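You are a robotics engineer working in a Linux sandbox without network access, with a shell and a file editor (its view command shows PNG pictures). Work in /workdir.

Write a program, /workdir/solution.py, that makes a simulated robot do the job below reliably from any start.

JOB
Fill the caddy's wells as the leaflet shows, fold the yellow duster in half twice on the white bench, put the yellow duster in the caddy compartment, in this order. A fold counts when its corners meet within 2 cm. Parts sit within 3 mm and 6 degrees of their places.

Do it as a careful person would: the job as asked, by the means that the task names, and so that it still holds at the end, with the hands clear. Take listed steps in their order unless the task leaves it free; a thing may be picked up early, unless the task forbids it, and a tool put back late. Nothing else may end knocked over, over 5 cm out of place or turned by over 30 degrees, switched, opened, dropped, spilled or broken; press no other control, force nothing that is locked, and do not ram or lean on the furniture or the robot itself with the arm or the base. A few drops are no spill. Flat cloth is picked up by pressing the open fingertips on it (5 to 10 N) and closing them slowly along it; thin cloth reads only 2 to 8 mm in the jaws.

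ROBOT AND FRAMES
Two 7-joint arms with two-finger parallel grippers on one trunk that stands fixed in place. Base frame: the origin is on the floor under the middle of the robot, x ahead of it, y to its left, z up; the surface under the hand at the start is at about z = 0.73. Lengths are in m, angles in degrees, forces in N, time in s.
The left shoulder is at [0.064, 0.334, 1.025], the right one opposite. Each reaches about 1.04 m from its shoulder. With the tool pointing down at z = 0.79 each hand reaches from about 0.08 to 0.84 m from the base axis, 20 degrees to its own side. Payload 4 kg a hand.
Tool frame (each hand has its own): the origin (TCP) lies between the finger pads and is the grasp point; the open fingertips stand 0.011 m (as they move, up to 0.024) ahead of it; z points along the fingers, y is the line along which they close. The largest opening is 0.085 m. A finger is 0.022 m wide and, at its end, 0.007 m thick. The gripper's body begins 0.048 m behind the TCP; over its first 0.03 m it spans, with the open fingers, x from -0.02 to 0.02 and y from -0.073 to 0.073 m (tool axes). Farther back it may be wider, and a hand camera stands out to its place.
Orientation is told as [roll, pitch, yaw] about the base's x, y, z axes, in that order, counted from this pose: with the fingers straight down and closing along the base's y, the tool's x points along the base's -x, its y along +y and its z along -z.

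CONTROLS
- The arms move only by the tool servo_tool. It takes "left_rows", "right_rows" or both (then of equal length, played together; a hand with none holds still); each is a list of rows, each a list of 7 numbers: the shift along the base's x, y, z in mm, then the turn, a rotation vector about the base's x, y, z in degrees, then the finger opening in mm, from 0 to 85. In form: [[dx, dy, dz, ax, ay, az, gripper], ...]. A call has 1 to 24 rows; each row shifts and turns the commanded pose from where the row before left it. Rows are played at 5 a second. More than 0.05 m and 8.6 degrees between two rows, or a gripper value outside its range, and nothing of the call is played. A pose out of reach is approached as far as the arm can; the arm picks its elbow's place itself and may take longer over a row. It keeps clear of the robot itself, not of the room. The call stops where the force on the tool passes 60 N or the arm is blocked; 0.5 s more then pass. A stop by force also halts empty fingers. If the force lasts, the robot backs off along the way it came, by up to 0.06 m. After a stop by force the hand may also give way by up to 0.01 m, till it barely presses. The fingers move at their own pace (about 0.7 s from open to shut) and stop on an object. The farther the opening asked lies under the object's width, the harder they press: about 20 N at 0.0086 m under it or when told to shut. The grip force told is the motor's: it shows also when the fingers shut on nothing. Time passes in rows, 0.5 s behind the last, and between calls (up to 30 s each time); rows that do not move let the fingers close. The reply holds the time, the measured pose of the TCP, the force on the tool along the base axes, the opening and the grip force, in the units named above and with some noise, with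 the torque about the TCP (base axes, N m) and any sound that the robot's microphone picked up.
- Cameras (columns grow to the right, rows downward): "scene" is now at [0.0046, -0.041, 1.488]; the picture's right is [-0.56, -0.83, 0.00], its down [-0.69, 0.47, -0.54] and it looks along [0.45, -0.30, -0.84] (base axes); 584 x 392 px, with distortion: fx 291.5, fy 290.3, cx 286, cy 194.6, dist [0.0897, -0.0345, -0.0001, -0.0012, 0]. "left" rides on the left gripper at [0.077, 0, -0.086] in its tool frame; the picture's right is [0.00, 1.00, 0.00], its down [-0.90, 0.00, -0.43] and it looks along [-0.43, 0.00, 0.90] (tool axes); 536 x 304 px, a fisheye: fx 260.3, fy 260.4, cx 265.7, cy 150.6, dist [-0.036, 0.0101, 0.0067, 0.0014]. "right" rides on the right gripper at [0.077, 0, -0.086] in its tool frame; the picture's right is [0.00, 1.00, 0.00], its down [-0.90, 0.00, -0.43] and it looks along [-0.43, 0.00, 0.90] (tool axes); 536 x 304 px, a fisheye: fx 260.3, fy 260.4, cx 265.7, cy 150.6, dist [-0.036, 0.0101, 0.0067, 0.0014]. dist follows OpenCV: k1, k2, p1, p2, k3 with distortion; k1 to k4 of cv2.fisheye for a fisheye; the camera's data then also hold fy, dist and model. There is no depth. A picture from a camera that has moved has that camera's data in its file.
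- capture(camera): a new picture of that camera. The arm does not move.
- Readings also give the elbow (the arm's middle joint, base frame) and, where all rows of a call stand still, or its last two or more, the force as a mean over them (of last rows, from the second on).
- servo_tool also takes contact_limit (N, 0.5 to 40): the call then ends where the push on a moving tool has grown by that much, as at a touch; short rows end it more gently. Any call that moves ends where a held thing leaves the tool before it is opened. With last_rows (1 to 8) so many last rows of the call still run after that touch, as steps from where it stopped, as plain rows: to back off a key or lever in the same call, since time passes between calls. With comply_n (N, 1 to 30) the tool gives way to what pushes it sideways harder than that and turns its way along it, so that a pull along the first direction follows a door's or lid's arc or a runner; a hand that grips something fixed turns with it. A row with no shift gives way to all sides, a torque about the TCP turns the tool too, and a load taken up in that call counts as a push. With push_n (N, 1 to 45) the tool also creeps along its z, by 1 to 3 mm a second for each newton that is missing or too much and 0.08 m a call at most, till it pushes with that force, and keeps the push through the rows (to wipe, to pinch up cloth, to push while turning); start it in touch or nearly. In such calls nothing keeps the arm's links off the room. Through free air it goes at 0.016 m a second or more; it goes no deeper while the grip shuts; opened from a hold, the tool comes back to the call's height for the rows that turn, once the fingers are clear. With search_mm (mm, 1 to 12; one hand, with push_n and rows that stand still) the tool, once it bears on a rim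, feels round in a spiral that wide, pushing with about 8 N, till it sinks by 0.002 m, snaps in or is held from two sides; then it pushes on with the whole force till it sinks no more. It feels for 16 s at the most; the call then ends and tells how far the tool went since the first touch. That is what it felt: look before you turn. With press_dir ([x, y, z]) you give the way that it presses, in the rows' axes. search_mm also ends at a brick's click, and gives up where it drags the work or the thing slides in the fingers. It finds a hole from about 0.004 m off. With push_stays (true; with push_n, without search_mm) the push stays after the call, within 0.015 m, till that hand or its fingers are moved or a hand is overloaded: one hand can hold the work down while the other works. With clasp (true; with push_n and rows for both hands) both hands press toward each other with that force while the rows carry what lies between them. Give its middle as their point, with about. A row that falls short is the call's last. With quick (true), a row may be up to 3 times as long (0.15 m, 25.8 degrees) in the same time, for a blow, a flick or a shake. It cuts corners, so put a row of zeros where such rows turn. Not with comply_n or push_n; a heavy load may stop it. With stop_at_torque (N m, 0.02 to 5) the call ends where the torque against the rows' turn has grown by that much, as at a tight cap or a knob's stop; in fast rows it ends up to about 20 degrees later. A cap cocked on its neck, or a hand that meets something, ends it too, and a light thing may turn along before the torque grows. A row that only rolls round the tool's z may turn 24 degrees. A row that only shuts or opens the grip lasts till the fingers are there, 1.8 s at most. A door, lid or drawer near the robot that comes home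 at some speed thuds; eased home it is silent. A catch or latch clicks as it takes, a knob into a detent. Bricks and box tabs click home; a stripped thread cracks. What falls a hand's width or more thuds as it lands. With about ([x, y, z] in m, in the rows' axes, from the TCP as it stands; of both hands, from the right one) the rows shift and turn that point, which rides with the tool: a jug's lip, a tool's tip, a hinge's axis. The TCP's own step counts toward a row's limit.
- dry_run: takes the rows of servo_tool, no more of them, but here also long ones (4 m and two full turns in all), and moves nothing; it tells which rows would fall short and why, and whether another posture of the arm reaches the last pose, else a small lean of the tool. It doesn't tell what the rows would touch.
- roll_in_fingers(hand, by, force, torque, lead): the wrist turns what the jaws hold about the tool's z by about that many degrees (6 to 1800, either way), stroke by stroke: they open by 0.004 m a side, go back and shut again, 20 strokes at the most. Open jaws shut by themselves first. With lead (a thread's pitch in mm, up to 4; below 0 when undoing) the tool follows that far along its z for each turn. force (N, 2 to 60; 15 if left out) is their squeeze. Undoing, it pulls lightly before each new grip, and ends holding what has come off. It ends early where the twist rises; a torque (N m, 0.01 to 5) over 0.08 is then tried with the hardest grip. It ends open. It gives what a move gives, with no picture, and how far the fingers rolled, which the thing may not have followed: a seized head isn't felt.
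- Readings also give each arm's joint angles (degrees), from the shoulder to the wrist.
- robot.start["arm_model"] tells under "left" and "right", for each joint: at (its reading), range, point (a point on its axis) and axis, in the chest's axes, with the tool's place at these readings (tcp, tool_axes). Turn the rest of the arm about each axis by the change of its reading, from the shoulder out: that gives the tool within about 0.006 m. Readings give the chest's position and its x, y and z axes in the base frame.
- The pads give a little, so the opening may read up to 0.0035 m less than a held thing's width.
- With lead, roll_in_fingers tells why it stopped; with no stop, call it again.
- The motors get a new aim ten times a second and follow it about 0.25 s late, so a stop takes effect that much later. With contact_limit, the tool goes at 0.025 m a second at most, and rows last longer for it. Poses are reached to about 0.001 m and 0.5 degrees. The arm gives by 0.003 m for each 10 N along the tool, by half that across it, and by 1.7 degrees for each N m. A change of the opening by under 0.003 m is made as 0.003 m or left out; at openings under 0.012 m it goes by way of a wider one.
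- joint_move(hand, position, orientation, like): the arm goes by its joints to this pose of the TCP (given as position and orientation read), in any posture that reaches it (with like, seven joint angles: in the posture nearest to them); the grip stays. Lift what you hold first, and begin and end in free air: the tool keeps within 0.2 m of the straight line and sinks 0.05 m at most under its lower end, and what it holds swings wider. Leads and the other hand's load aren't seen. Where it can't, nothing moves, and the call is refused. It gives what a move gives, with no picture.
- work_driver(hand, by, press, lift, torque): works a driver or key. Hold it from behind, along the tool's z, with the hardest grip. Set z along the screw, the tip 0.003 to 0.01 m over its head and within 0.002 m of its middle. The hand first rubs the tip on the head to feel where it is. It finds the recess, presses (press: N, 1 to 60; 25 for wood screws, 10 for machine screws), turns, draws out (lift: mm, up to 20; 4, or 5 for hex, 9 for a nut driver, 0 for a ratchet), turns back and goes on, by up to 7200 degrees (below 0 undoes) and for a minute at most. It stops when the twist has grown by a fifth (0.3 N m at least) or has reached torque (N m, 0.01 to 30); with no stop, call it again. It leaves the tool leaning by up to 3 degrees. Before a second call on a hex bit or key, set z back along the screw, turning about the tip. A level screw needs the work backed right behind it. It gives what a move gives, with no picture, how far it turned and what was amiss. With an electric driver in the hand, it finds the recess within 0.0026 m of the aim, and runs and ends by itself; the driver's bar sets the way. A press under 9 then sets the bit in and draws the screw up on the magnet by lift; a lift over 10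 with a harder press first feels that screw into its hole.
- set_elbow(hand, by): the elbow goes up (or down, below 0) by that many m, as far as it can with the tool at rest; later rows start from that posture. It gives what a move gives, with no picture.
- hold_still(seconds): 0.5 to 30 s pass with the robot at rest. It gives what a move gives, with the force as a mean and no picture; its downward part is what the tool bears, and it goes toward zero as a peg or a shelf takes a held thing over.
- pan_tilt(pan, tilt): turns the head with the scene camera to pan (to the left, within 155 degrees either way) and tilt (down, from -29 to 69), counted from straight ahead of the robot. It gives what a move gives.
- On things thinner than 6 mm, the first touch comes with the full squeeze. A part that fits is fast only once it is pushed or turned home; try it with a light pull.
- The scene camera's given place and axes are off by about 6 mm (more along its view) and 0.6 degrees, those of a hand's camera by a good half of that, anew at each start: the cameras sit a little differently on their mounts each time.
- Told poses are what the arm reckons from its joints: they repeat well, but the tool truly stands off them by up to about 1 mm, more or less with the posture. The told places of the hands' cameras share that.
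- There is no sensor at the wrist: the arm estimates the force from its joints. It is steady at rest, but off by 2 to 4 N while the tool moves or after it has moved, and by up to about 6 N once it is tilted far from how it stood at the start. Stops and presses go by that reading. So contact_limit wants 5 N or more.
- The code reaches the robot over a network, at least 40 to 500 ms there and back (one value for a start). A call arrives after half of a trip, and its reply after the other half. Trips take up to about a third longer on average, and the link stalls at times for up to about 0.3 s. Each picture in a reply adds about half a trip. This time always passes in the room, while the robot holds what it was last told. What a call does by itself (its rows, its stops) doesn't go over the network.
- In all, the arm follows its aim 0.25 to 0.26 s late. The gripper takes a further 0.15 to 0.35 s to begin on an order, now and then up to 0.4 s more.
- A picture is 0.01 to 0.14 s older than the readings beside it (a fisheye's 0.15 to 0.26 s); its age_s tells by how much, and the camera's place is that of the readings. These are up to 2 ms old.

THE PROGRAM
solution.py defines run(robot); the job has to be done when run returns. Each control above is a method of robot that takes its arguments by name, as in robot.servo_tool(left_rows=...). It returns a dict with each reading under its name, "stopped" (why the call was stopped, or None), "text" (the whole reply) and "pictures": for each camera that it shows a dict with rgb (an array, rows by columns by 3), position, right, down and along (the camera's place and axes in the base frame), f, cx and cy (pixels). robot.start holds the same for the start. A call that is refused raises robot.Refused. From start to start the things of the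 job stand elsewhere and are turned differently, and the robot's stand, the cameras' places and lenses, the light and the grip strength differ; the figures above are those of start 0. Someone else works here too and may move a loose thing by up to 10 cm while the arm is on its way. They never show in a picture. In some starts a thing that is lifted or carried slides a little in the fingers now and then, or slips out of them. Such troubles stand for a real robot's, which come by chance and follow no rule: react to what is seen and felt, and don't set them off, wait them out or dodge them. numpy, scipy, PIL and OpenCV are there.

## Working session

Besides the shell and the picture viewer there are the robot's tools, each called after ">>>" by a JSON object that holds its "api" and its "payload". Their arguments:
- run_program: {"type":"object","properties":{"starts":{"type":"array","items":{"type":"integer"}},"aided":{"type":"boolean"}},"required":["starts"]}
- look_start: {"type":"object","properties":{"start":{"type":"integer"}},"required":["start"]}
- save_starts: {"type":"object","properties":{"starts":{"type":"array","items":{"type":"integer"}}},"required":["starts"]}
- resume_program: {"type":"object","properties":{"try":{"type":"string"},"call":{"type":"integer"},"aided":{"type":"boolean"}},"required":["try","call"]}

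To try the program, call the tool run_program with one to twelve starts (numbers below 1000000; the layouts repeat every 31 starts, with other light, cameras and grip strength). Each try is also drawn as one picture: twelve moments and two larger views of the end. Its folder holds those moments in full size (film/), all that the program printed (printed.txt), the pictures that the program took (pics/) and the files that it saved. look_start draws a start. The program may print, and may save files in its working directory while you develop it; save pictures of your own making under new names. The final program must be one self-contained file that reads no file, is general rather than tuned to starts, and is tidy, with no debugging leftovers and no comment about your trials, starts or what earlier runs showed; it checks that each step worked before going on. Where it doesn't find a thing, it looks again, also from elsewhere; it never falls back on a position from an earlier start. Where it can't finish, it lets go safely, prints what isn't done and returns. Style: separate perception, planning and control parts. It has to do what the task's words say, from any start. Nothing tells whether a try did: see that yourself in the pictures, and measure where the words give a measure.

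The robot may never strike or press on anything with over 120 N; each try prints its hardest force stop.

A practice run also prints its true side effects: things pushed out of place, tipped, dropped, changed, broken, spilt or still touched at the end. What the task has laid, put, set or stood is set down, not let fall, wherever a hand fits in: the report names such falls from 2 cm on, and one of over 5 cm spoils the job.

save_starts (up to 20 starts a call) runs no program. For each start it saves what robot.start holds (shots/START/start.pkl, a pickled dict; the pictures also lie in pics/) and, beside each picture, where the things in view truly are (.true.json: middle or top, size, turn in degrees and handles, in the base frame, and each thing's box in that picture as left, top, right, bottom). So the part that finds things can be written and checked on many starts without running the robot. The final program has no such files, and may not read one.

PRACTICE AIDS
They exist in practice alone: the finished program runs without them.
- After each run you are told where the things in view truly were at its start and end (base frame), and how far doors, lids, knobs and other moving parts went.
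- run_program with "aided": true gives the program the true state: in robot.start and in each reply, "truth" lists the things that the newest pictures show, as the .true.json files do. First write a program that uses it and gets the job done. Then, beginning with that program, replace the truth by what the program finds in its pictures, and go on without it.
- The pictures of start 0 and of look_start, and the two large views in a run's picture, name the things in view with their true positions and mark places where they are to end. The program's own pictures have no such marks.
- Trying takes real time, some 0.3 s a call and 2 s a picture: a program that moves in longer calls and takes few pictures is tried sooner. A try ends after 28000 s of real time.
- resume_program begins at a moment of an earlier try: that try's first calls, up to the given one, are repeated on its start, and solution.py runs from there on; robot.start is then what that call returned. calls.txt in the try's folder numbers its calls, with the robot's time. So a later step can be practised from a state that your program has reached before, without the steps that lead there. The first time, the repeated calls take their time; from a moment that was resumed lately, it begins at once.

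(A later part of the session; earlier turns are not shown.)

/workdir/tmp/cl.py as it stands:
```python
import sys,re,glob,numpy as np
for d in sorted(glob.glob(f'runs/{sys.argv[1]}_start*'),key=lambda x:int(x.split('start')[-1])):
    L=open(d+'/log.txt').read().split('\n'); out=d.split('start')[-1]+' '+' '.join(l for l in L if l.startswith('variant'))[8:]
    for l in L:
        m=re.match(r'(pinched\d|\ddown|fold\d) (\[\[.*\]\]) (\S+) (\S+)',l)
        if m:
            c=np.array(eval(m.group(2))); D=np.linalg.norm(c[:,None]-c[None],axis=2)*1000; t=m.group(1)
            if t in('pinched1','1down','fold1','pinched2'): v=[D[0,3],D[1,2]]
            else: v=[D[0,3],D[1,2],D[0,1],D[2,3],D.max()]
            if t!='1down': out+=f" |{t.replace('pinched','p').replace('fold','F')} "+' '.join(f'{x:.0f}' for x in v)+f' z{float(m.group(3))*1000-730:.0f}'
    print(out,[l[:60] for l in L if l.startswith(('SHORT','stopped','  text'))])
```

```bash
cd /workdir; ls; wc -l src/*; cat build.sh; cat tmp/lg.sh; ls runs | tail -15; cat exp/f1.py; cat exp/dbg.py; cat exp/cl.py
```

```text
build.sh
exp
pics
runs
shots
solution.py
src
start0
tmp
    11 src/00_head.py
   102 src/10_geometry.py
    92 src/20_hand.py
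   113 src/30_things.py
   215 src/40_view.py
   143 src/50_scene.py
   269 src/55_parts.py
    89 src/57_duster.py
   115 src/70_route.py
   152 src/72_grasp.py
   260 src/75_cloth.py
   153 src/80_rig.py
   166 src/82_bench.py
   225 src/85_fill.py
   338 src/87_fold.py
    33 src/90_run.py
  2476 total
#!/bin/bash
# usage: build.sh [extra files appended]
cd /workdir
python3 - "$@" <<'P'
import sys,glob
parts=[open(f).read().strip('\n') for f in sorted(glob.glob('src/*.py'))+sys.argv[1:]]
open('solution.py','w').write('\n\n\n'.join(parts)+'\n')
P
python3 -c "import ast;ast.parse(open('/workdir/solution.py').read())" && wc -l solution.py
#!/bin/bash
# usage: lg.sh RUN [pattern] [width]
for d in $(ls -d /workdir/runs/$1_start* | sed 's/.*start//' | sort -n); do echo "== $d"; grep -hE "${2:-.}" /workdir/runs/$1_start$d/log.txt | grep -v 'STOP.*changed by as much' | sed 's/np.float64//g; s/  */ /g' | cut -c1-${3:-150}; done
033_start3
033_start5
033_start6
034_start120
034_start130
034_start133
034_start156
034_start181
034_start227
034_start284
034_start313
034_start51
034_start78
034_start81
034_start96
# full job with logs; variants by start
_V=[dict(ASIDE=a,STOW_SHIFT=s,STOW_DRAG=d) for a in (0.0,0.028,0.042) for s,d in ((0.005,0.005),(-0.005,0.035))]
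VAR=dict(_V[START//31%6],MAX_PULL=0.08*(START//186%2==0)); globals().update(VAR)
_fs=Bench.survey
def _survey(B):
    _B[0]=B; log('VAR',list(VAR.values())); order=_fs(B); S=B.scene
    def err(p): t=TRUTH.get(p.name); return t and float(round(length(middle_of(p,S.parts[p])-t['centre'])*1000,1))
    log('SURVEY',[p.name[0] for p in order],[err(p) for p in PARTS],B.rig.mount[B.hand]*1000); return order
Bench.survey=_survey
_co=Filler.carry_out
def _co2(F,t): log('MOVE',t.part.name,t.well,t.hand,round(t.cost,1),round(np.degrees(np.arcsin(t.pick.R[2,0]))),np.round(F.rig.reply[t.hand+'_joint angles'])); _co(F,t)
Filler.carry_out=_co2
import os as _os, pickle as _pk, time as _time, traceback as _tb
START=int(_os.getcwd().split('start')[-1].split('_')[0]) if 'start' in _os.getcwd() else 0
_LOG=open('log.txt','w'); _RIG=[None]; TRUTH={}
def log(*a):
    with np.printoptions(precision=4,suppress=True,linewidth=220): print('%6.1f'%(_RIG[0].reply['time'] if _RIG[0] else 0),*a,file=_LOG,flush=True)
class _Spy:
    def __init__(s,r): s._r=r; s.n=0; s.last=r.start; s._t(r.start)
    def _t(s,o): TRUTH.update({t['name']:t for t in o.get('truth',[])})
    def __getattr__(s,k):
        f=getattr(s._r,k)
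        if k in('start','Refused'): return f
        def call(**a):
            s.n+=1; o=f(**a); s.last=o; s._t(o)
            if o.get('stopped'): log('STOP',s.n,k,o['stopped'][:110])
            if k=='dry_run' and any('would fall short' in x for x in o): log('DRY',s.n,o['text'][:260].replace('\n',' '))
            if 'sound' in o['text'].lower() or 'thud' in o['text'].lower(): log('SOUND',s.n,[l for l in o['text'].split('\n') if 'sound' in l.lower() or 'thud' in l.lower()])
            return o
        return call
_init=Rig.__init__
def _init2(s,r): _init(s,r); _RIG[0]=s
Rig.__init__=_init2
_view=Rig.view_of
def _view2(s,camera,picture):
    v=_view(s,camera,picture); v.tag='%03d_%s'%(s.robot.n,camera)
    import inspect
    _pk.dump(dict(pic={k:x for k,x in picture.items()},tool=None if v.tool is None else tuple(v.tool),opening=v.opening,mount=s.mount.get(camera),truth=s.robot.last.get('truth'),time=s.reply['time'],
                  by=[f.function for f in inspect.stack()[1:6]]),open('v_'+v.tag+'.pkl','wb'))
    return v
Rig.view_of=_view2
_play=Rig.play
def _play2(s,tracks,**o):
    r=_play(s,tracks,**o)
    if r and 'fell short' in r: log('SHORT',s.robot.n,[(h,s.pose[h].p,tracks[h][-1][0].p,np.round(s.reply[h+'_joint angles'])) for h in tracks],s.reply['text'][:200].replace('\n',' '))
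    return r
Rig.play=_play2
_run=globals().get('run')
def run(robot):
    try: (globals().get('run2') or _run)(_Spy(robot))
    except Exception: log('EXC',_tb.format_exc()[-700:].replace('\n',' | '))
    log('END cpu',round(_time.process_time()))
_sb=Setback.__init__
def _sb2(s,*a): _sb(s,*a); log('SETBACK',*a)
Setback.__init__=_sb2
_B=[None]
def MM(p):
    b=_B[0].scene.bench; return ' '.join('(%d %d)'%tuple(np.round(x[:2]*1000)) for x in local_to(b,np.reshape(p,(-1,3))))
def rel(tag,pinches=None):
    B=_B[0]; d={t['name']:t for t in B.rig.robot.last.get('truth',[])}.get('yellow duster') if 'pictures' in B.rig.robot.last and B.rig.robot.last['pictures'] else None
    if not d:
        o=B.rig.robot.capture(camera='right'); B.rig.view_of('right',o['pictures']['right']); d={t['name']:t for t in o.get('truth',[])}.get('yellow duster')
    if not d: log('REL',tag,'not seen'); return
    c0=np.array(d['own_corners']); c=local_to(B.scene.bench,c0)*1000; D=np.linalg.norm(c[:,None]-c[None],axis=2); x=''
    if pinches: x=[int(round(abs((c0[k]-pinches[h].anchor)@pinches[h].across)*1000)) for h in HANDS for k in sorted(sorted(range(4),key=lambda k:length(c0[k]-pinches[h].anchor))[:2],key=lambda k:-c[k,0])]
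    if tag in('fold1','swung'): x='gap %d'%np.sort(D,axis=1)[:,1].max()
    log('REL',tag,' '.join('(%d %d %d)'%tuple(np.round(v)) for v in c),'max',round(D.max()),'top',round(d['top_z']*1000-730),x)
def truth_bench(robot):
    B=Bench(robot); _B[0]=B; B.find_scene(); S=B.scene; T=TRUTH
    t=T['white bench']; S.bench=upright(*t['top'][:2],BENCH_TOP,np.radians(t['yaw']+90))
    t=T.get('polishing project board'); S.board=upright(*t['centre'][:2],BOARD_TOP,np.radians(t['yaw']+90)) if t else Pose(place(S.bench,[-.095,.18,0]),S.bench.R)
    for p in PARTS:
        t=T.get(p.name); S.parts[p]=upright(*t['centre'][:2],t['centre'][2]-height_of(p)/2,0) if t else upright(*place(S.bench,[0.1,0.33,0]),0)
    return B
```

```bash
cd /workdir; cat src/00_head.py src/10_geometry.py src/20_hand.py src/30_things.py src/40_view.py
```

```text
"""Fill the caddy's wells as the leaflet shows, fold the duster twice and stow it."""

import copy
import functools
import itertools
from collections import namedtuple

import cv2
import numpy as np
from scipy import ndimage, optimize
from scipy.spatial.transform import Rotation
# --------------------------------------------------------------------------------------
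# Geometry
# --------------------------------------------------------------------------------------

UP = np.array([0.0, 0.0, 1.0])
Pose = namedtuple("Pose", "p R")


def unit(v):
    v = np.asarray(v, float)
    return v / np.maximum(np.linalg.norm(v, axis=-1, keepdims=True), 1e-12)


def length(v):
    return np.linalg.norm(v, axis=-1)


def level(point, height=0.0):
    """The same place at another height."""
    point = np.asarray(point, float)
    return np.concatenate([point[..., :2], np.full(point.shape[:-1] + (1,), height)], axis=-1)


def wrap(angle):
    return (angle + np.pi) % (2 * np.pi) - np.pi


def heading(v):
    return np.arctan2(v[1], v[0])


def along(angle):
    return np.stack([np.cos(angle), np.sin(angle), np.zeros_like(angle)], axis=-1)


def turn(vector):
    return Rotation.from_rotvec(vector).as_matrix()


def turn_vector(R):
    return Rotation.from_matrix(R).as_rotvec()


def upright(x, y, z, yaw):
    return Pose(np.array([x, y, z], float), turn(UP * yaw))


def place(frame, local):
    """Points of a frame, told in the frame that it stands in."""
    return frame.p + np.asarray(local, float) @ frame.R.T


def local_to(frame, points):
    return (np.asarray(points, float) - frame.p) @ frame.R


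def compose(outer, inner):
    return Pose(place(outer, inner.p), outer.R @ inner.R)


def inverse(frame):
    return Pose(-frame.p @ frame.R, frame.R.T)


def moved(pose, by):
    return Pose(pose.p + by, pose.R)


def lattice(*axes):
    """All points of a grid, the first axis running down the rows."""
    return np.stack(np.meshgrid(*map(np.atleast_1d, axes), indexing="ij"), axis=-1).squeeze()


def circle(centre, radius, count):
    """Points and tangents of a level circle, anticlockwise from above."""
    spokes = along(np.linspace(0, 2 * np.pi, count, endpoint=False))
    return centre + radius * spokes, np.cross(UP, spokes)


def segment(start, end, count):
    start, end = np.asarray(start, float), np.asarray(end, float)
    shares = (np.arange(count)[:, None] + 0.5) / count
    return start + shares * (end - start), np.tile(unit(end - start), (count, 1))


def polygon(corners, count):
    return joined(segment(a, b, count) for a, b in zip(corners, np.roll(corners, -1, axis=0)))


def rectangle(x_range, y_range, z=0.0):
    (x0, x1), (y0, y1) = x_range, y_range
    return np.array([[x0, y0, z], [x1, y0, z], [x1, y1, z], [x0, y1, z]])


def within(frame, ranges, points, margin=0.0):
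    """Which points lie over a rectangle of a frame, or within a margin of it."""
    local, (lows, highs) = local_to(frame, points)[..., :2], np.transpose(ranges)
    return np.all((local > lows - margin) & (local < highs + margin), axis=-1)


def joined(curves):
    return tuple(np.concatenate(column) for column in zip(*curves))
# --------------------------------------------------------------------------------------
# The robot's shape and reach
# --------------------------------------------------------------------------------------

HANDS = ("left", "right")
OTHER = {"left": "right", "right": "left"}
SHOULDER = {"left": np.array([0.06, 0.33, 1.025]), "right": np.array([0.06, -0.33, 1.025])}
ROBOT_PLATE, ROBOT_PLATE_TOP = ((-0.1, 0.17), (-0.465, 0.465)), 0.74
WRIST_BACK = 0.31
STRETCH = (0.28, 0.703)
ROLL_LIMIT = np.radians(158)
WIDE_OPEN = 0.085
FINGER_HALF_WIDTH = 0.011
FINGER_THICKNESS = 0.007


def fingertip(opening):
    """How far the fingertips stand ahead of the TCP."""
    return np.sqrt(0.0575 ** 2 - (opening / 2 - 0.0057) ** 2) - 0.033


def hand_links(opening):
    """The hand as four-sided prisms in the tool frame, each as two faces of four corners."""
    y, z = opening / 2, fingertip(opening)
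    swing = np.arcsin((y - 0.0057) / 0.0575)
    ky, kz = 0.0306 + 0.0317 * np.sin(swing + 1.0), -0.0835 + 0.0317 * np.cos(swing + 1.0)
    finger = [
        (0.011, [(y, z), (y + 0.007, z), (y + 0.007, z - 0.04), (y, z - 0.04)]),
        (0.008, [(y, z - 0.006), (y + 0.012, z - 0.006), (y + 0.017, z - 0.04), (y, z - 0.04)]),
        (0.014, [(y + 0.002, z - 0.038), (y + 0.029, z - 0.043), (y + 0.029, z - 0.058), (y + 0.002, z - 0.058)]),
        (0.014, [(y + 0.020, z - 0.055), (y + 0.031, z - 0.046), (ky + 0.008, kz + 0.003), (ky - 0.006, kz - 0.006)]),
        (0.020, [(y + 0.001, z - 0.039), (y + 0.014, z - 0.042), (0.024, -0.080), (0.005, -0.074)]),
    ]
    links = [[[(x, side * v, w) for v, w in section] for x in (-half, half)]
             for half, section in finger for side in (-1, 1)]
    blocks = [((-0.038, 0.038), 0.043, -0.066), ((0.03, 0.105), 0.027, -0.06)]
    links += [[rectangle(xs, (-half, half), w) for w in (front, -0.13)] for xs, half, front in blocks]
    return np.array(links)


@functools.lru_cache(maxsize=None)
def hand_skin(opening):
    """Points on the hand and the wrist, close enough together that no part fits between them."""
    points = [circle(UP * z, 0.048, 18)[0] for z in np.arange(-0.13, -0.37, -0.03)]
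    for one, other in hand_links(opening):
        for k in range(4):
            for a, b in ((one[k], one[k - 1]), (other[k], other[k - 1]), (one[k], other[k]), (one[k], other[k - 1])):
                points.append(np.linspace(a, b, int(length(b - a) / 0.011) + 2))
    return np.unique(np.concatenate(points).round(4), axis=0)


def tool_frame(side, tilt=0.0):
    """Fingers down with the camera toward `side`; a positive tilt (degrees) points them that way too."""
    x, tilt = unit(level(side)), np.radians(tilt)
    return np.column_stack([x * np.cos(tilt) + UP * np.sin(tilt), np.cross(x, UP),
                            x * np.sin(tilt) - UP * np.cos(tilt)])


def swing_and_twist(R):
    """The turn that leans the tool out of the vertical, and the heading of its camera."""
    axis = np.cross(-UP, R[:, 2])
    swing = unit(axis) * np.arctan2(length(axis), -R[2, 2])
    return swing, heading(turn(-swing) @ R[:, 0])


def shoulder_to_wrist(hand, pose):
    return pose.p - WRIST_BACK * pose.R[:, 2] - SHOULDER[hand]


def wrist_roll(hand, pose):
    return wrap(swing_and_twist(pose.R)[1] - heading(shoulder_to_wrist(hand, pose)))


def in_reach(hand, pose):
    return STRETCH[0] <= length(shoulder_to_wrist(hand, pose)) <= STRETCH[1]


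def can_take(hand, pose):
    return in_reach(hand, pose) and abs(wrist_roll(hand, pose)) < ROLL_LIMIT


def leaned_into_reach(hand, point, R, local=(0.0, 0.0, 0.0)):
    """The pose that puts a point of the tool on `point`, leaning from R no more than the reach asks."""
    pose = Pose(point - R @ local, R)
    arm = shoulder_to_wrist(hand, pose)
    axis = unit(np.cross(R[:, 2], arm)) * (1 if length(arm) > STRETCH[1] else -1)
    for lean in np.radians(np.arange(0.5, 60, 0.5)):
        if in_reach(hand, pose):
            break
        leaned = turn(axis * lean) @ R
        pose = Pose(point - leaned @ local, leaned)
    return pose
# --------------------------------------------------------------------------------------
# The things of the job. Each has a frame with x toward its back, y to its left and z up.
# Colours are told as shares of the bench's white.
# --------------------------------------------------------------------------------------

BENCH_TOP = 0.73
BENCH_DEPTH, BENCH_WIDTH = 0.60, 0.73
BOARD_TOP = BENCH_TOP + 0.009
BOARD = ((-0.165, 0.165), (-0.13, 0.13))

CADDY_TOP = BOARD_TOP + 0.026
CADDY_FLOOR = CADDY_TOP - 0.020
CADDY_SIDE = 0.24
CADDY_TOP_FACE = ((-0.12, 0.12), (-0.12, 0.12))
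COMPARTMENT = ((-0.1121, 0.0606), (-0.1123, 0.1123))
Well = namedtuple("Well", "centre radius")
WELLS = [Well(np.array([0.0921, y, 0.0]), radius) for y, radius in
         ((0.090, 0.0208), (0.038, 0.0158), (-0.010, 0.0158), (-0.054, 0.0138), (-0.096, 0.0118))]
WELL_DEPTH = 0.018
WOOD = (0.80, 0.62, 0.44)

LEAFLET_WIDTH, LEAFLET_HEIGHT, LEAFLET_LEAN = 0.42, 0.30, np.radians(28)
PLAN_SIDE, PLAN_CENTRE = 0.093, (-0.152, 0.067)
PLAN_BROWN = (0.60, 0.44, 0.29)

DUSTER_SIDE = 0.25
YELLOW = (0.88, 0.72, 0.23)

WHITE, CHARCOAL, STEEL, PURPLE = (0.9, 0.9, 0.9), (0.24, 0.24, 0.25), (0.62, 0.62, 0.6), (0.5, 0.33, 0.52)
ORANGE, BLUE, GREEN = (0.86, 0.45, 0.15), (0.22, 0.35, 0.62), (0.15, 0.29, 0.2)
RED, BRISTLE = (0.5, 0.15, 0.15), (0.4, 0.32, 0.26)

# A part is round. Its frame stands on the middle of its foot, with the label toward -x.
# profile: (radius, height) from the foot up; bands: (up to this height, colour); label: (from, to, colour);
# waist: the height at which it is best taken when it lies.
Part = namedtuple("Part", "name profile bands label waist")
BOTTLE = ((0.0137, 0.0), (0.015, 0.001), (0.015, 0.0526), (0.0137, 0.0558), (0.0086, 0.0621), (0.0084, 0.0753))
POT = ((0.0185, 0.0), (0.02, 0.001), (0.02, 0.0314), (0.0207, 0.0317), (0.0207, 0.0416), (0.0191, 0.0436))
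TUBE = ((0.013, 0.0), (0.0133, 0.068))
BRUSH = ((0.0105, 0.0), (0.011, 0.040), (0.0102, 0.047), (0.0136, 0.0643), (0.011, 0.0692))
PARTS = (
    Part("green wax pot", POT, ((0.032, GREEN), (1.0, CHARCOAL)), (0.010, 0.0256, WHITE), 0.034),
    Part("orange polish bottle", BOTTLE, ((1.0, ORANGE),), (0.022, 0.040, WHITE), 0.034),
    Part("blue polish bottle", BOTTLE, ((1.0, BLUE),), (0.022, 0.040, WHITE), 0.034),
    Part("white swab tube", TUBE, ((1.0, WHITE),), (0.0425, 0.045, PURPLE), 0.038),
    Part("red buffing brush", BRUSH, ((0.039, RED), (0.047, STEEL), (1.0, BRISTLE)), None, 0.029),
)
LABEL_ARC = np.radians(144)


def height_of(part):
    return part.profile[-1][1]


def radius_of(part, height=None):
    """The part's radius at a height, or else its largest."""
    radii, heights = np.transpose(part.profile)
    return radii.max() if height is None else np.interp(height, heights, radii, left=0.0, right=0.0)


def stub_of(part, depth=WELL_DEPTH):
    """What shows of a part that stands this deep in a well."""
    return part._replace(profile=((radius_of(part, depth), depth), *(ring for ring in part.profile if ring[1] > depth)))


def middle_of(part, pose):
    return place(pose, UP * height_of(part) / 2)


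def colour_of(part, height):
    return next(colour for top, colour in part.bands if height <= top)


@functools.lru_cache(maxsize=None)
def part_skin(part, spacing=0.0025):
    heights = np.linspace(part.profile[0][1], height_of(part), int(height_of(part) / spacing) + 1)
    rings = [(z, radius_of(part, z)) for z in heights]
    rings += [(z, r) for z in heights[[0, -1]] for r in np.arange(0, radius_of(part, z), spacing)]
    return np.concatenate([circle(UP * z, r, int(2 * np.pi * r / spacing) + 1)[0] for z, r in rings])


class Scene:
    """Where the things were last seen. `filled` lists the parts that stand in the wells, in the wells' order."""

    def __init__(self, bench, caddy, leaflet):
        self.bench, self.caddy, self.leaflet = bench, caddy, leaflet
        self.board = None
        self.parts, self.filled = {}, []

    def missing(self):
        return [part for part in PARTS if part not in self.parts]

    def empty_wells(self):
        return range(len(self.filled), len(WELLS))

    def seat(self, index):
        """The pose of a part that stands in this well."""
        return Pose(level(place(self.caddy, WELLS[index].centre), CADDY_TOP - WELL_DEPTH), self.caddy.R)

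    def move_caddy(self, caddy):
        self.caddy = caddy
        self.parts.update({part: self.seat(index) for index, part in enumerate(self.filled)})

    def bodies(self, without=()):
        """Points on what shows of each part."""
        return [place(pose, part_skin(stub_of(part) if part in self.filled else part, 0.008))
                for part, pose in self.parts.items() if part not in without]

    def ground(self, points, margin=0.0):
        """The height of the bench, the board or the caddy at these points, or within a margin of them."""
        height = np.where(True if self.board is None else within(self.board, BOARD, points, margin), BOARD_TOP, BENCH_TOP)
        height = np.where(within(self.caddy, CADDY_TOP_FACE, points, margin), CADDY_TOP, height)
        return np.where(within(self.caddy, COMPARTMENT, points, -margin), CADDY_FLOOR, height)
# --------------------------------------------------------------------------------------
# Perception: pictures and edges
# --------------------------------------------------------------------------------------

GAMMA = 2.2


class View:
    """A white-balanced picture with its camera. Pixels that show the hand are not valid."""

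    def __init__(self, picture, tool=None, opening=0.0, mount=(0.0,) * 6):
        u, _, v = np.linalg.svd(np.array([picture["right"], picture["down"], picture["along"]], float).T)
        self.told = Pose(np.array(picture["position"], float), u @ v)
        self.focal = np.array([picture["f"], picture.get("fy", picture["f"])])
        self.centre = np.array([picture["cx"], picture["cy"]])
        self.distortion = np.array(picture.get("dist", (0.0,) * 5), float)
        self.fisheye = picture.get("model") == "fisheye"
        self.tool, self.opening = tool, opening
        self.camera = self.mounted(mount).camera
        rgb = np.asarray(picture["rgb"], np.float32)
        self.valid = self._valid_pixels(rgb)
        colour = rgb / self._white(rgb)
        self.colour = np.where(rgb > 250, colour.max(axis=2, keepdims=True), colour)
        slopes = length(cv2.Sobel(self.colour, -1, 1, 0) / 8)
        self.grain = np.median(slopes[(self.valid > 0) & (rgb.max(axis=2) < 250) & (self.colour.max(axis=2) > 0.45)])

    def _valid_pixels(self, rgb):
        valid = (cv2.blur(rgb.max(axis=2), (3, 3)) > 6).astype(np.uint8)
        if self.tool is not None:
            for link in hand_links(self.opening)[:-2]:
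                faces = [polygon(face, 12)[0] for face in link] + [link.reshape(-1, 3)]
                cv2.fillConvexPoly(valid, self._hull(place(self.tool, np.concatenate(faces))), 0)
        return cv2.erode(valid, np.ones((7, 7), np.uint8), borderValue=0).astype(np.float32)

    def _hull(self, points):
        return cv2.convexHull(np.round(np.clip(self.project(points), -2000, 2000)).astype(np.int32))

    def _white(self, rgb):
        """The colour of the brightest surfaces, with its tint taken from where they aren't overexposed."""
        def brightest(pixels):
            darkest = pixels.min(axis=1)
            low, high = np.percentile(darkest, [96, 99.5])
            return np.median(pixels[(darkest >= low) & (darkest <= high)], axis=0)

        pixels = cv2.blur(rgb, (5, 5))[self.valid > 0][::5]
        white = brightest(pixels[pixels.max(axis=1) < 240])
        return white * np.max(brightest(pixels) / white)

    def mounted(self, mount):
        """The same picture, with the camera shifted and turned on its mount by these six values."""
        view = copy.copy(self)
        view.camera = compose(self.told, Pose(np.array(mount[:3]), turn(mount[3:])))
        return view

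    def without(self, bodies):
        """The same picture, not valid where these clouds of points show."""
        view, covered = copy.copy(self), np.zeros(self.valid.shape, np.uint8)
        for points in bodies:
            cv2.fillConvexPoly(covered, self._hull(points), 1)
        view.valid = self.valid * (cv2.dilate(covered, np.ones((5, 5), np.uint8)) == 0)
        return view

    def project(self, points):
        x, y, z = np.moveaxis(local_to(self.camera, points), -1, 0)
        if self.fisheye:
            radius = np.hypot(x, y) + 1e-12
            angle = np.arctan2(radius, z)
            gain = angle * np.polyval([*self.distortion[3::-1], 1.0], angle ** 2) / radius
            return np.stack([x * gain, y * gain], axis=-1) * self.focal + self.centre
        depth = np.maximum(z, 0.4 * np.hypot(x, y) + 1e-6)
        x, y = x / depth, y / depth
        k1, k2, p1, p2, k3 = self.distortion
        square = x * x + y * y
        gain = np.polyval([k3, k2, k1, 1.0], np.minimum(square, 1.8))
        bent = [x * gain + 2 * p1 * x * y + p2 * (square + 2 * x * x),
                y * gain + 2 * p2 * x * y + p1 * (square + 2 * y * y)]
        return np.stack(bent, axis=-1) * self.focal + self.centre

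    def at(self, image, pixels):
        """An image of this view, read between its pixels."""
        rows = pixels.astype(np.float32).reshape(len(pixels), -1, 2)
        values = cv2.remap(image, rows, None, cv2.INTER_LINEAR)
        return values.reshape(pixels.shape[:-1] + image.shape[2:])

    def sample(self, image, points):
        """An image of this view at points of the room, and whether the view shows them."""
        pixels = self.project(points)
        return self.at(image, pixels), self.at(self.valid, pixels) > 0.99


Outline = namedtuple("Outline", "view points tangents change")
Fit = namedtuple("Fit", "values hits shown")


def placed_outline(view, frame, curve, change=None):
    """A curve of a thing, with the inside on its left as seen; `change` is the colour step outward."""
    return Outline(view, place(frame, curve[0]), curve[1] @ frame.R.T, change)


def find_edges(outline, reach):
    """For each point of an outline: the edge nearby, the way across it and how clear it is."""
    view = outline.view
    pixels = view.project(outline.points)
    forward = unit(view.project(outline.points + 1e-4 * outline.tangents) - pixels)
    outward = np.column_stack([-forward[:, 1], forward[:, 0]])
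    offsets = np.arange(-reach - 1.5, reach + 1.51, 0.5)
    spots = (pixels[:, None, None] + offsets[:, None, None] * outward[:, None, None]
             + np.array([-1.0, 0.0, 1.0])[:, None] * forward[:, None, None])
    light = (view.at(view.colour, spots) ** GAMMA).mean(axis=2)
    profile = light / (GAMMA * (light.mean(axis=1, keepdims=True) + 0.01) ** (1 - 1 / GAMMA))
    slope = ndimage.gaussian_filter1d(profile, 1.2, axis=1, order=1, mode="nearest") * 2
    slope = length(slope) if outline.change is None else slope @ unit(outline.change)
    slope = slope[:, 2:-2] * (view.at(view.valid, spots[:, 2:-2, 1]) > 0.99)
    offsets = offsets[2:-2]
    before, here, after = slope[:, :-2], slope[:, 1:-1], slope[:, 2:]
    peaks = (here > before) & (here >= after) & (before != 0) & (after != 0)
    best = np.argmax(peaks * here * np.exp(-0.5 * (offsets[1:-1] / reach) ** 2), axis=1)
    before, here, after, peak = (a[np.arange(len(best)), best] for a in (before, here, after, peaks))
    offset = offsets[1:-1][best] + 0.25 * (after - before) / np.maximum(2 * here - before - after, 1e-6) * peak
    clarity = np.clip((here * peak - 0.004 - 1.6 * view.grain) / 0.04, 0, 1)
    return pixels + offset[:, None] * outward, outward, clarity, view.at(view.valid, pixels) > 0.99


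def fit_outlines(model, guess, spread, reaches=(6, 3, 2, 2)):
    """The values, about `spread` from the guess, for which the model's outlines lie on edges.

    With them, for each outline, how many of its points found an edge and how many were in view.
    """
    guess, spread = np.array(guess, float), np.array(spread, float)
    values = guess.copy()
    for reach in reaches:
        outlines = model(values)
        edges, outward, clarity, shown = joined(find_edges(line, reach) for line in outlines if len(line.points))

        def misses(trial):
            pixels = np.concatenate([line.view.project(line.points) for line in model(trial)])
            return np.sum((pixels - edges) * outward, axis=1)

        miss = misses(values)
        slopes = np.column_stack([(misses(values + step) - miss) * 100 for step in np.diag(spread / 100)])
        step = np.zeros(len(values))
        for _ in range(6):
            weighted = slopes.T * clarity / (1 + ((miss + slopes @ step) / (0.25 * reach)) ** 2) ** 2
            step = -np.linalg.solve(weighted @ slopes + np.eye(len(step)), weighted @ miss + (values - guess) / spread)
        values += step * spread
        miss += slopes @ step
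    owner = np.repeat(np.arange(len(outlines)), [len(line.points) for line in outlines])
    hits = (abs(miss) < 0.8) & (clarity > 0.1)
    return Fit(values, np.bincount(owner, hits, len(outlines)), np.bincount(owner, shown, len(outlines)))


def share_found(fit, which=slice(None)):
    """The share of these outlines of a fit that lies on edges."""
    return fit.hits[which].sum() / max(fit.shown[which].sum(), 12)


def tint(colour):
    """Brightness and two axes of hue, on a scale of ratios."""
    return np.log(np.asarray(colour, np.float32) + 0.06) @ np.float32(
        [[1 / 3, 0.707, 0.408], [1 / 3, -0.707, 0.408], [1 / 3, 0.0, -0.816]])


def likeness(colours, reference, shade=0.35):
    """From 0 to 1: how well colours match a reference, allowing for shading and for the camera."""
    wanted = tint(reference)
    strength, hue = length(wanted[1:]), unit(wanted[1:] + 1e-6)
    off = tint(colours) - wanted
    return np.exp(-0.5 * ((off[..., 0] / shade) ** 2
                          + (off[..., 1:] @ hue / (0.05 + 0.22 * strength)) ** 2
                          + (off[..., 1:] @ [-hue[1], hue[0]] / (0.05 + 0.06 * strength)) ** 2)).astype(np.float32)


class Grid:
    """A level grid of square cells over part of a frame."""

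    def __init__(self, frame, x_range, y_range, cell):
        self.frame, self.cell = Pose(level(frame.p), frame.R), cell
        self.corner = np.array([x_range[0], y_range[0]])
        self.local = lattice(np.arange(*x_range, cell), np.arange(*y_range, cell), 0.0)
        self.points = place(self.frame, self.local)
        self.shape = self.points.shape[:2]

    def cells(self, points):
        index = np.round((local_to(self.frame, points)[..., :2] - self.corner) / self.cell).astype(int)
        return tuple(np.moveaxis(np.clip(index, 0, np.array(self.shape) - 1), -1, 0))

    def paint(self, views, images, height, unseen=0.0):
        """The mean of the views' images at this height, or map of heights."""
        total, count = np.zeros(self.shape, np.float32), np.zeros(self.shape, np.float32)
        for view, image in zip(views, images):
            values, shown = view.sample(image, self.points + np.multiply.outer(height, UP))
            total += values * shown
            count += shown
        return np.where(count > 0, total / np.maximum(count, 1), unseen).astype(np.float32)

    def match(self, layer, marks, weights, yaw=0.0):
        """For a pattern of weighted marks set on each cell in turn, its sum over the layer."""
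        offsets = np.round((marks @ turn(UP * yaw).T @ self.frame.R)[:, :2] / self.cell).astype(int)
        half = abs(offsets).max()
        kernel = np.zeros((2 * half + 1,) * 2, np.float32)
        np.add.at(kernel, tuple((offsets + half).T), weights)
        return cv2.filter2D(layer, -1, kernel, borderType=cv2.BORDER_REPLICATE)

    def best(self, scores):
        """Of score maps keyed by yaw, the highest score with its place and yaw."""
        yaw = max(scores, key=lambda key: scores[key].max())
        cell = np.unravel_index(np.argmax(scores[yaw]), self.shape)
        return float(scores[yaw][cell]), self.points[cell], yaw


def contrast_marks(curve, gap):
    """Marks that score the step down from just inside a level curve to just outside it."""
    points, tangents = curve
    outward = np.cross(tangents, UP) * gap
    return np.concatenate([points - outward, points + outward]), np.repeat([1.0, -1.0], len(points)) / len(points)
```

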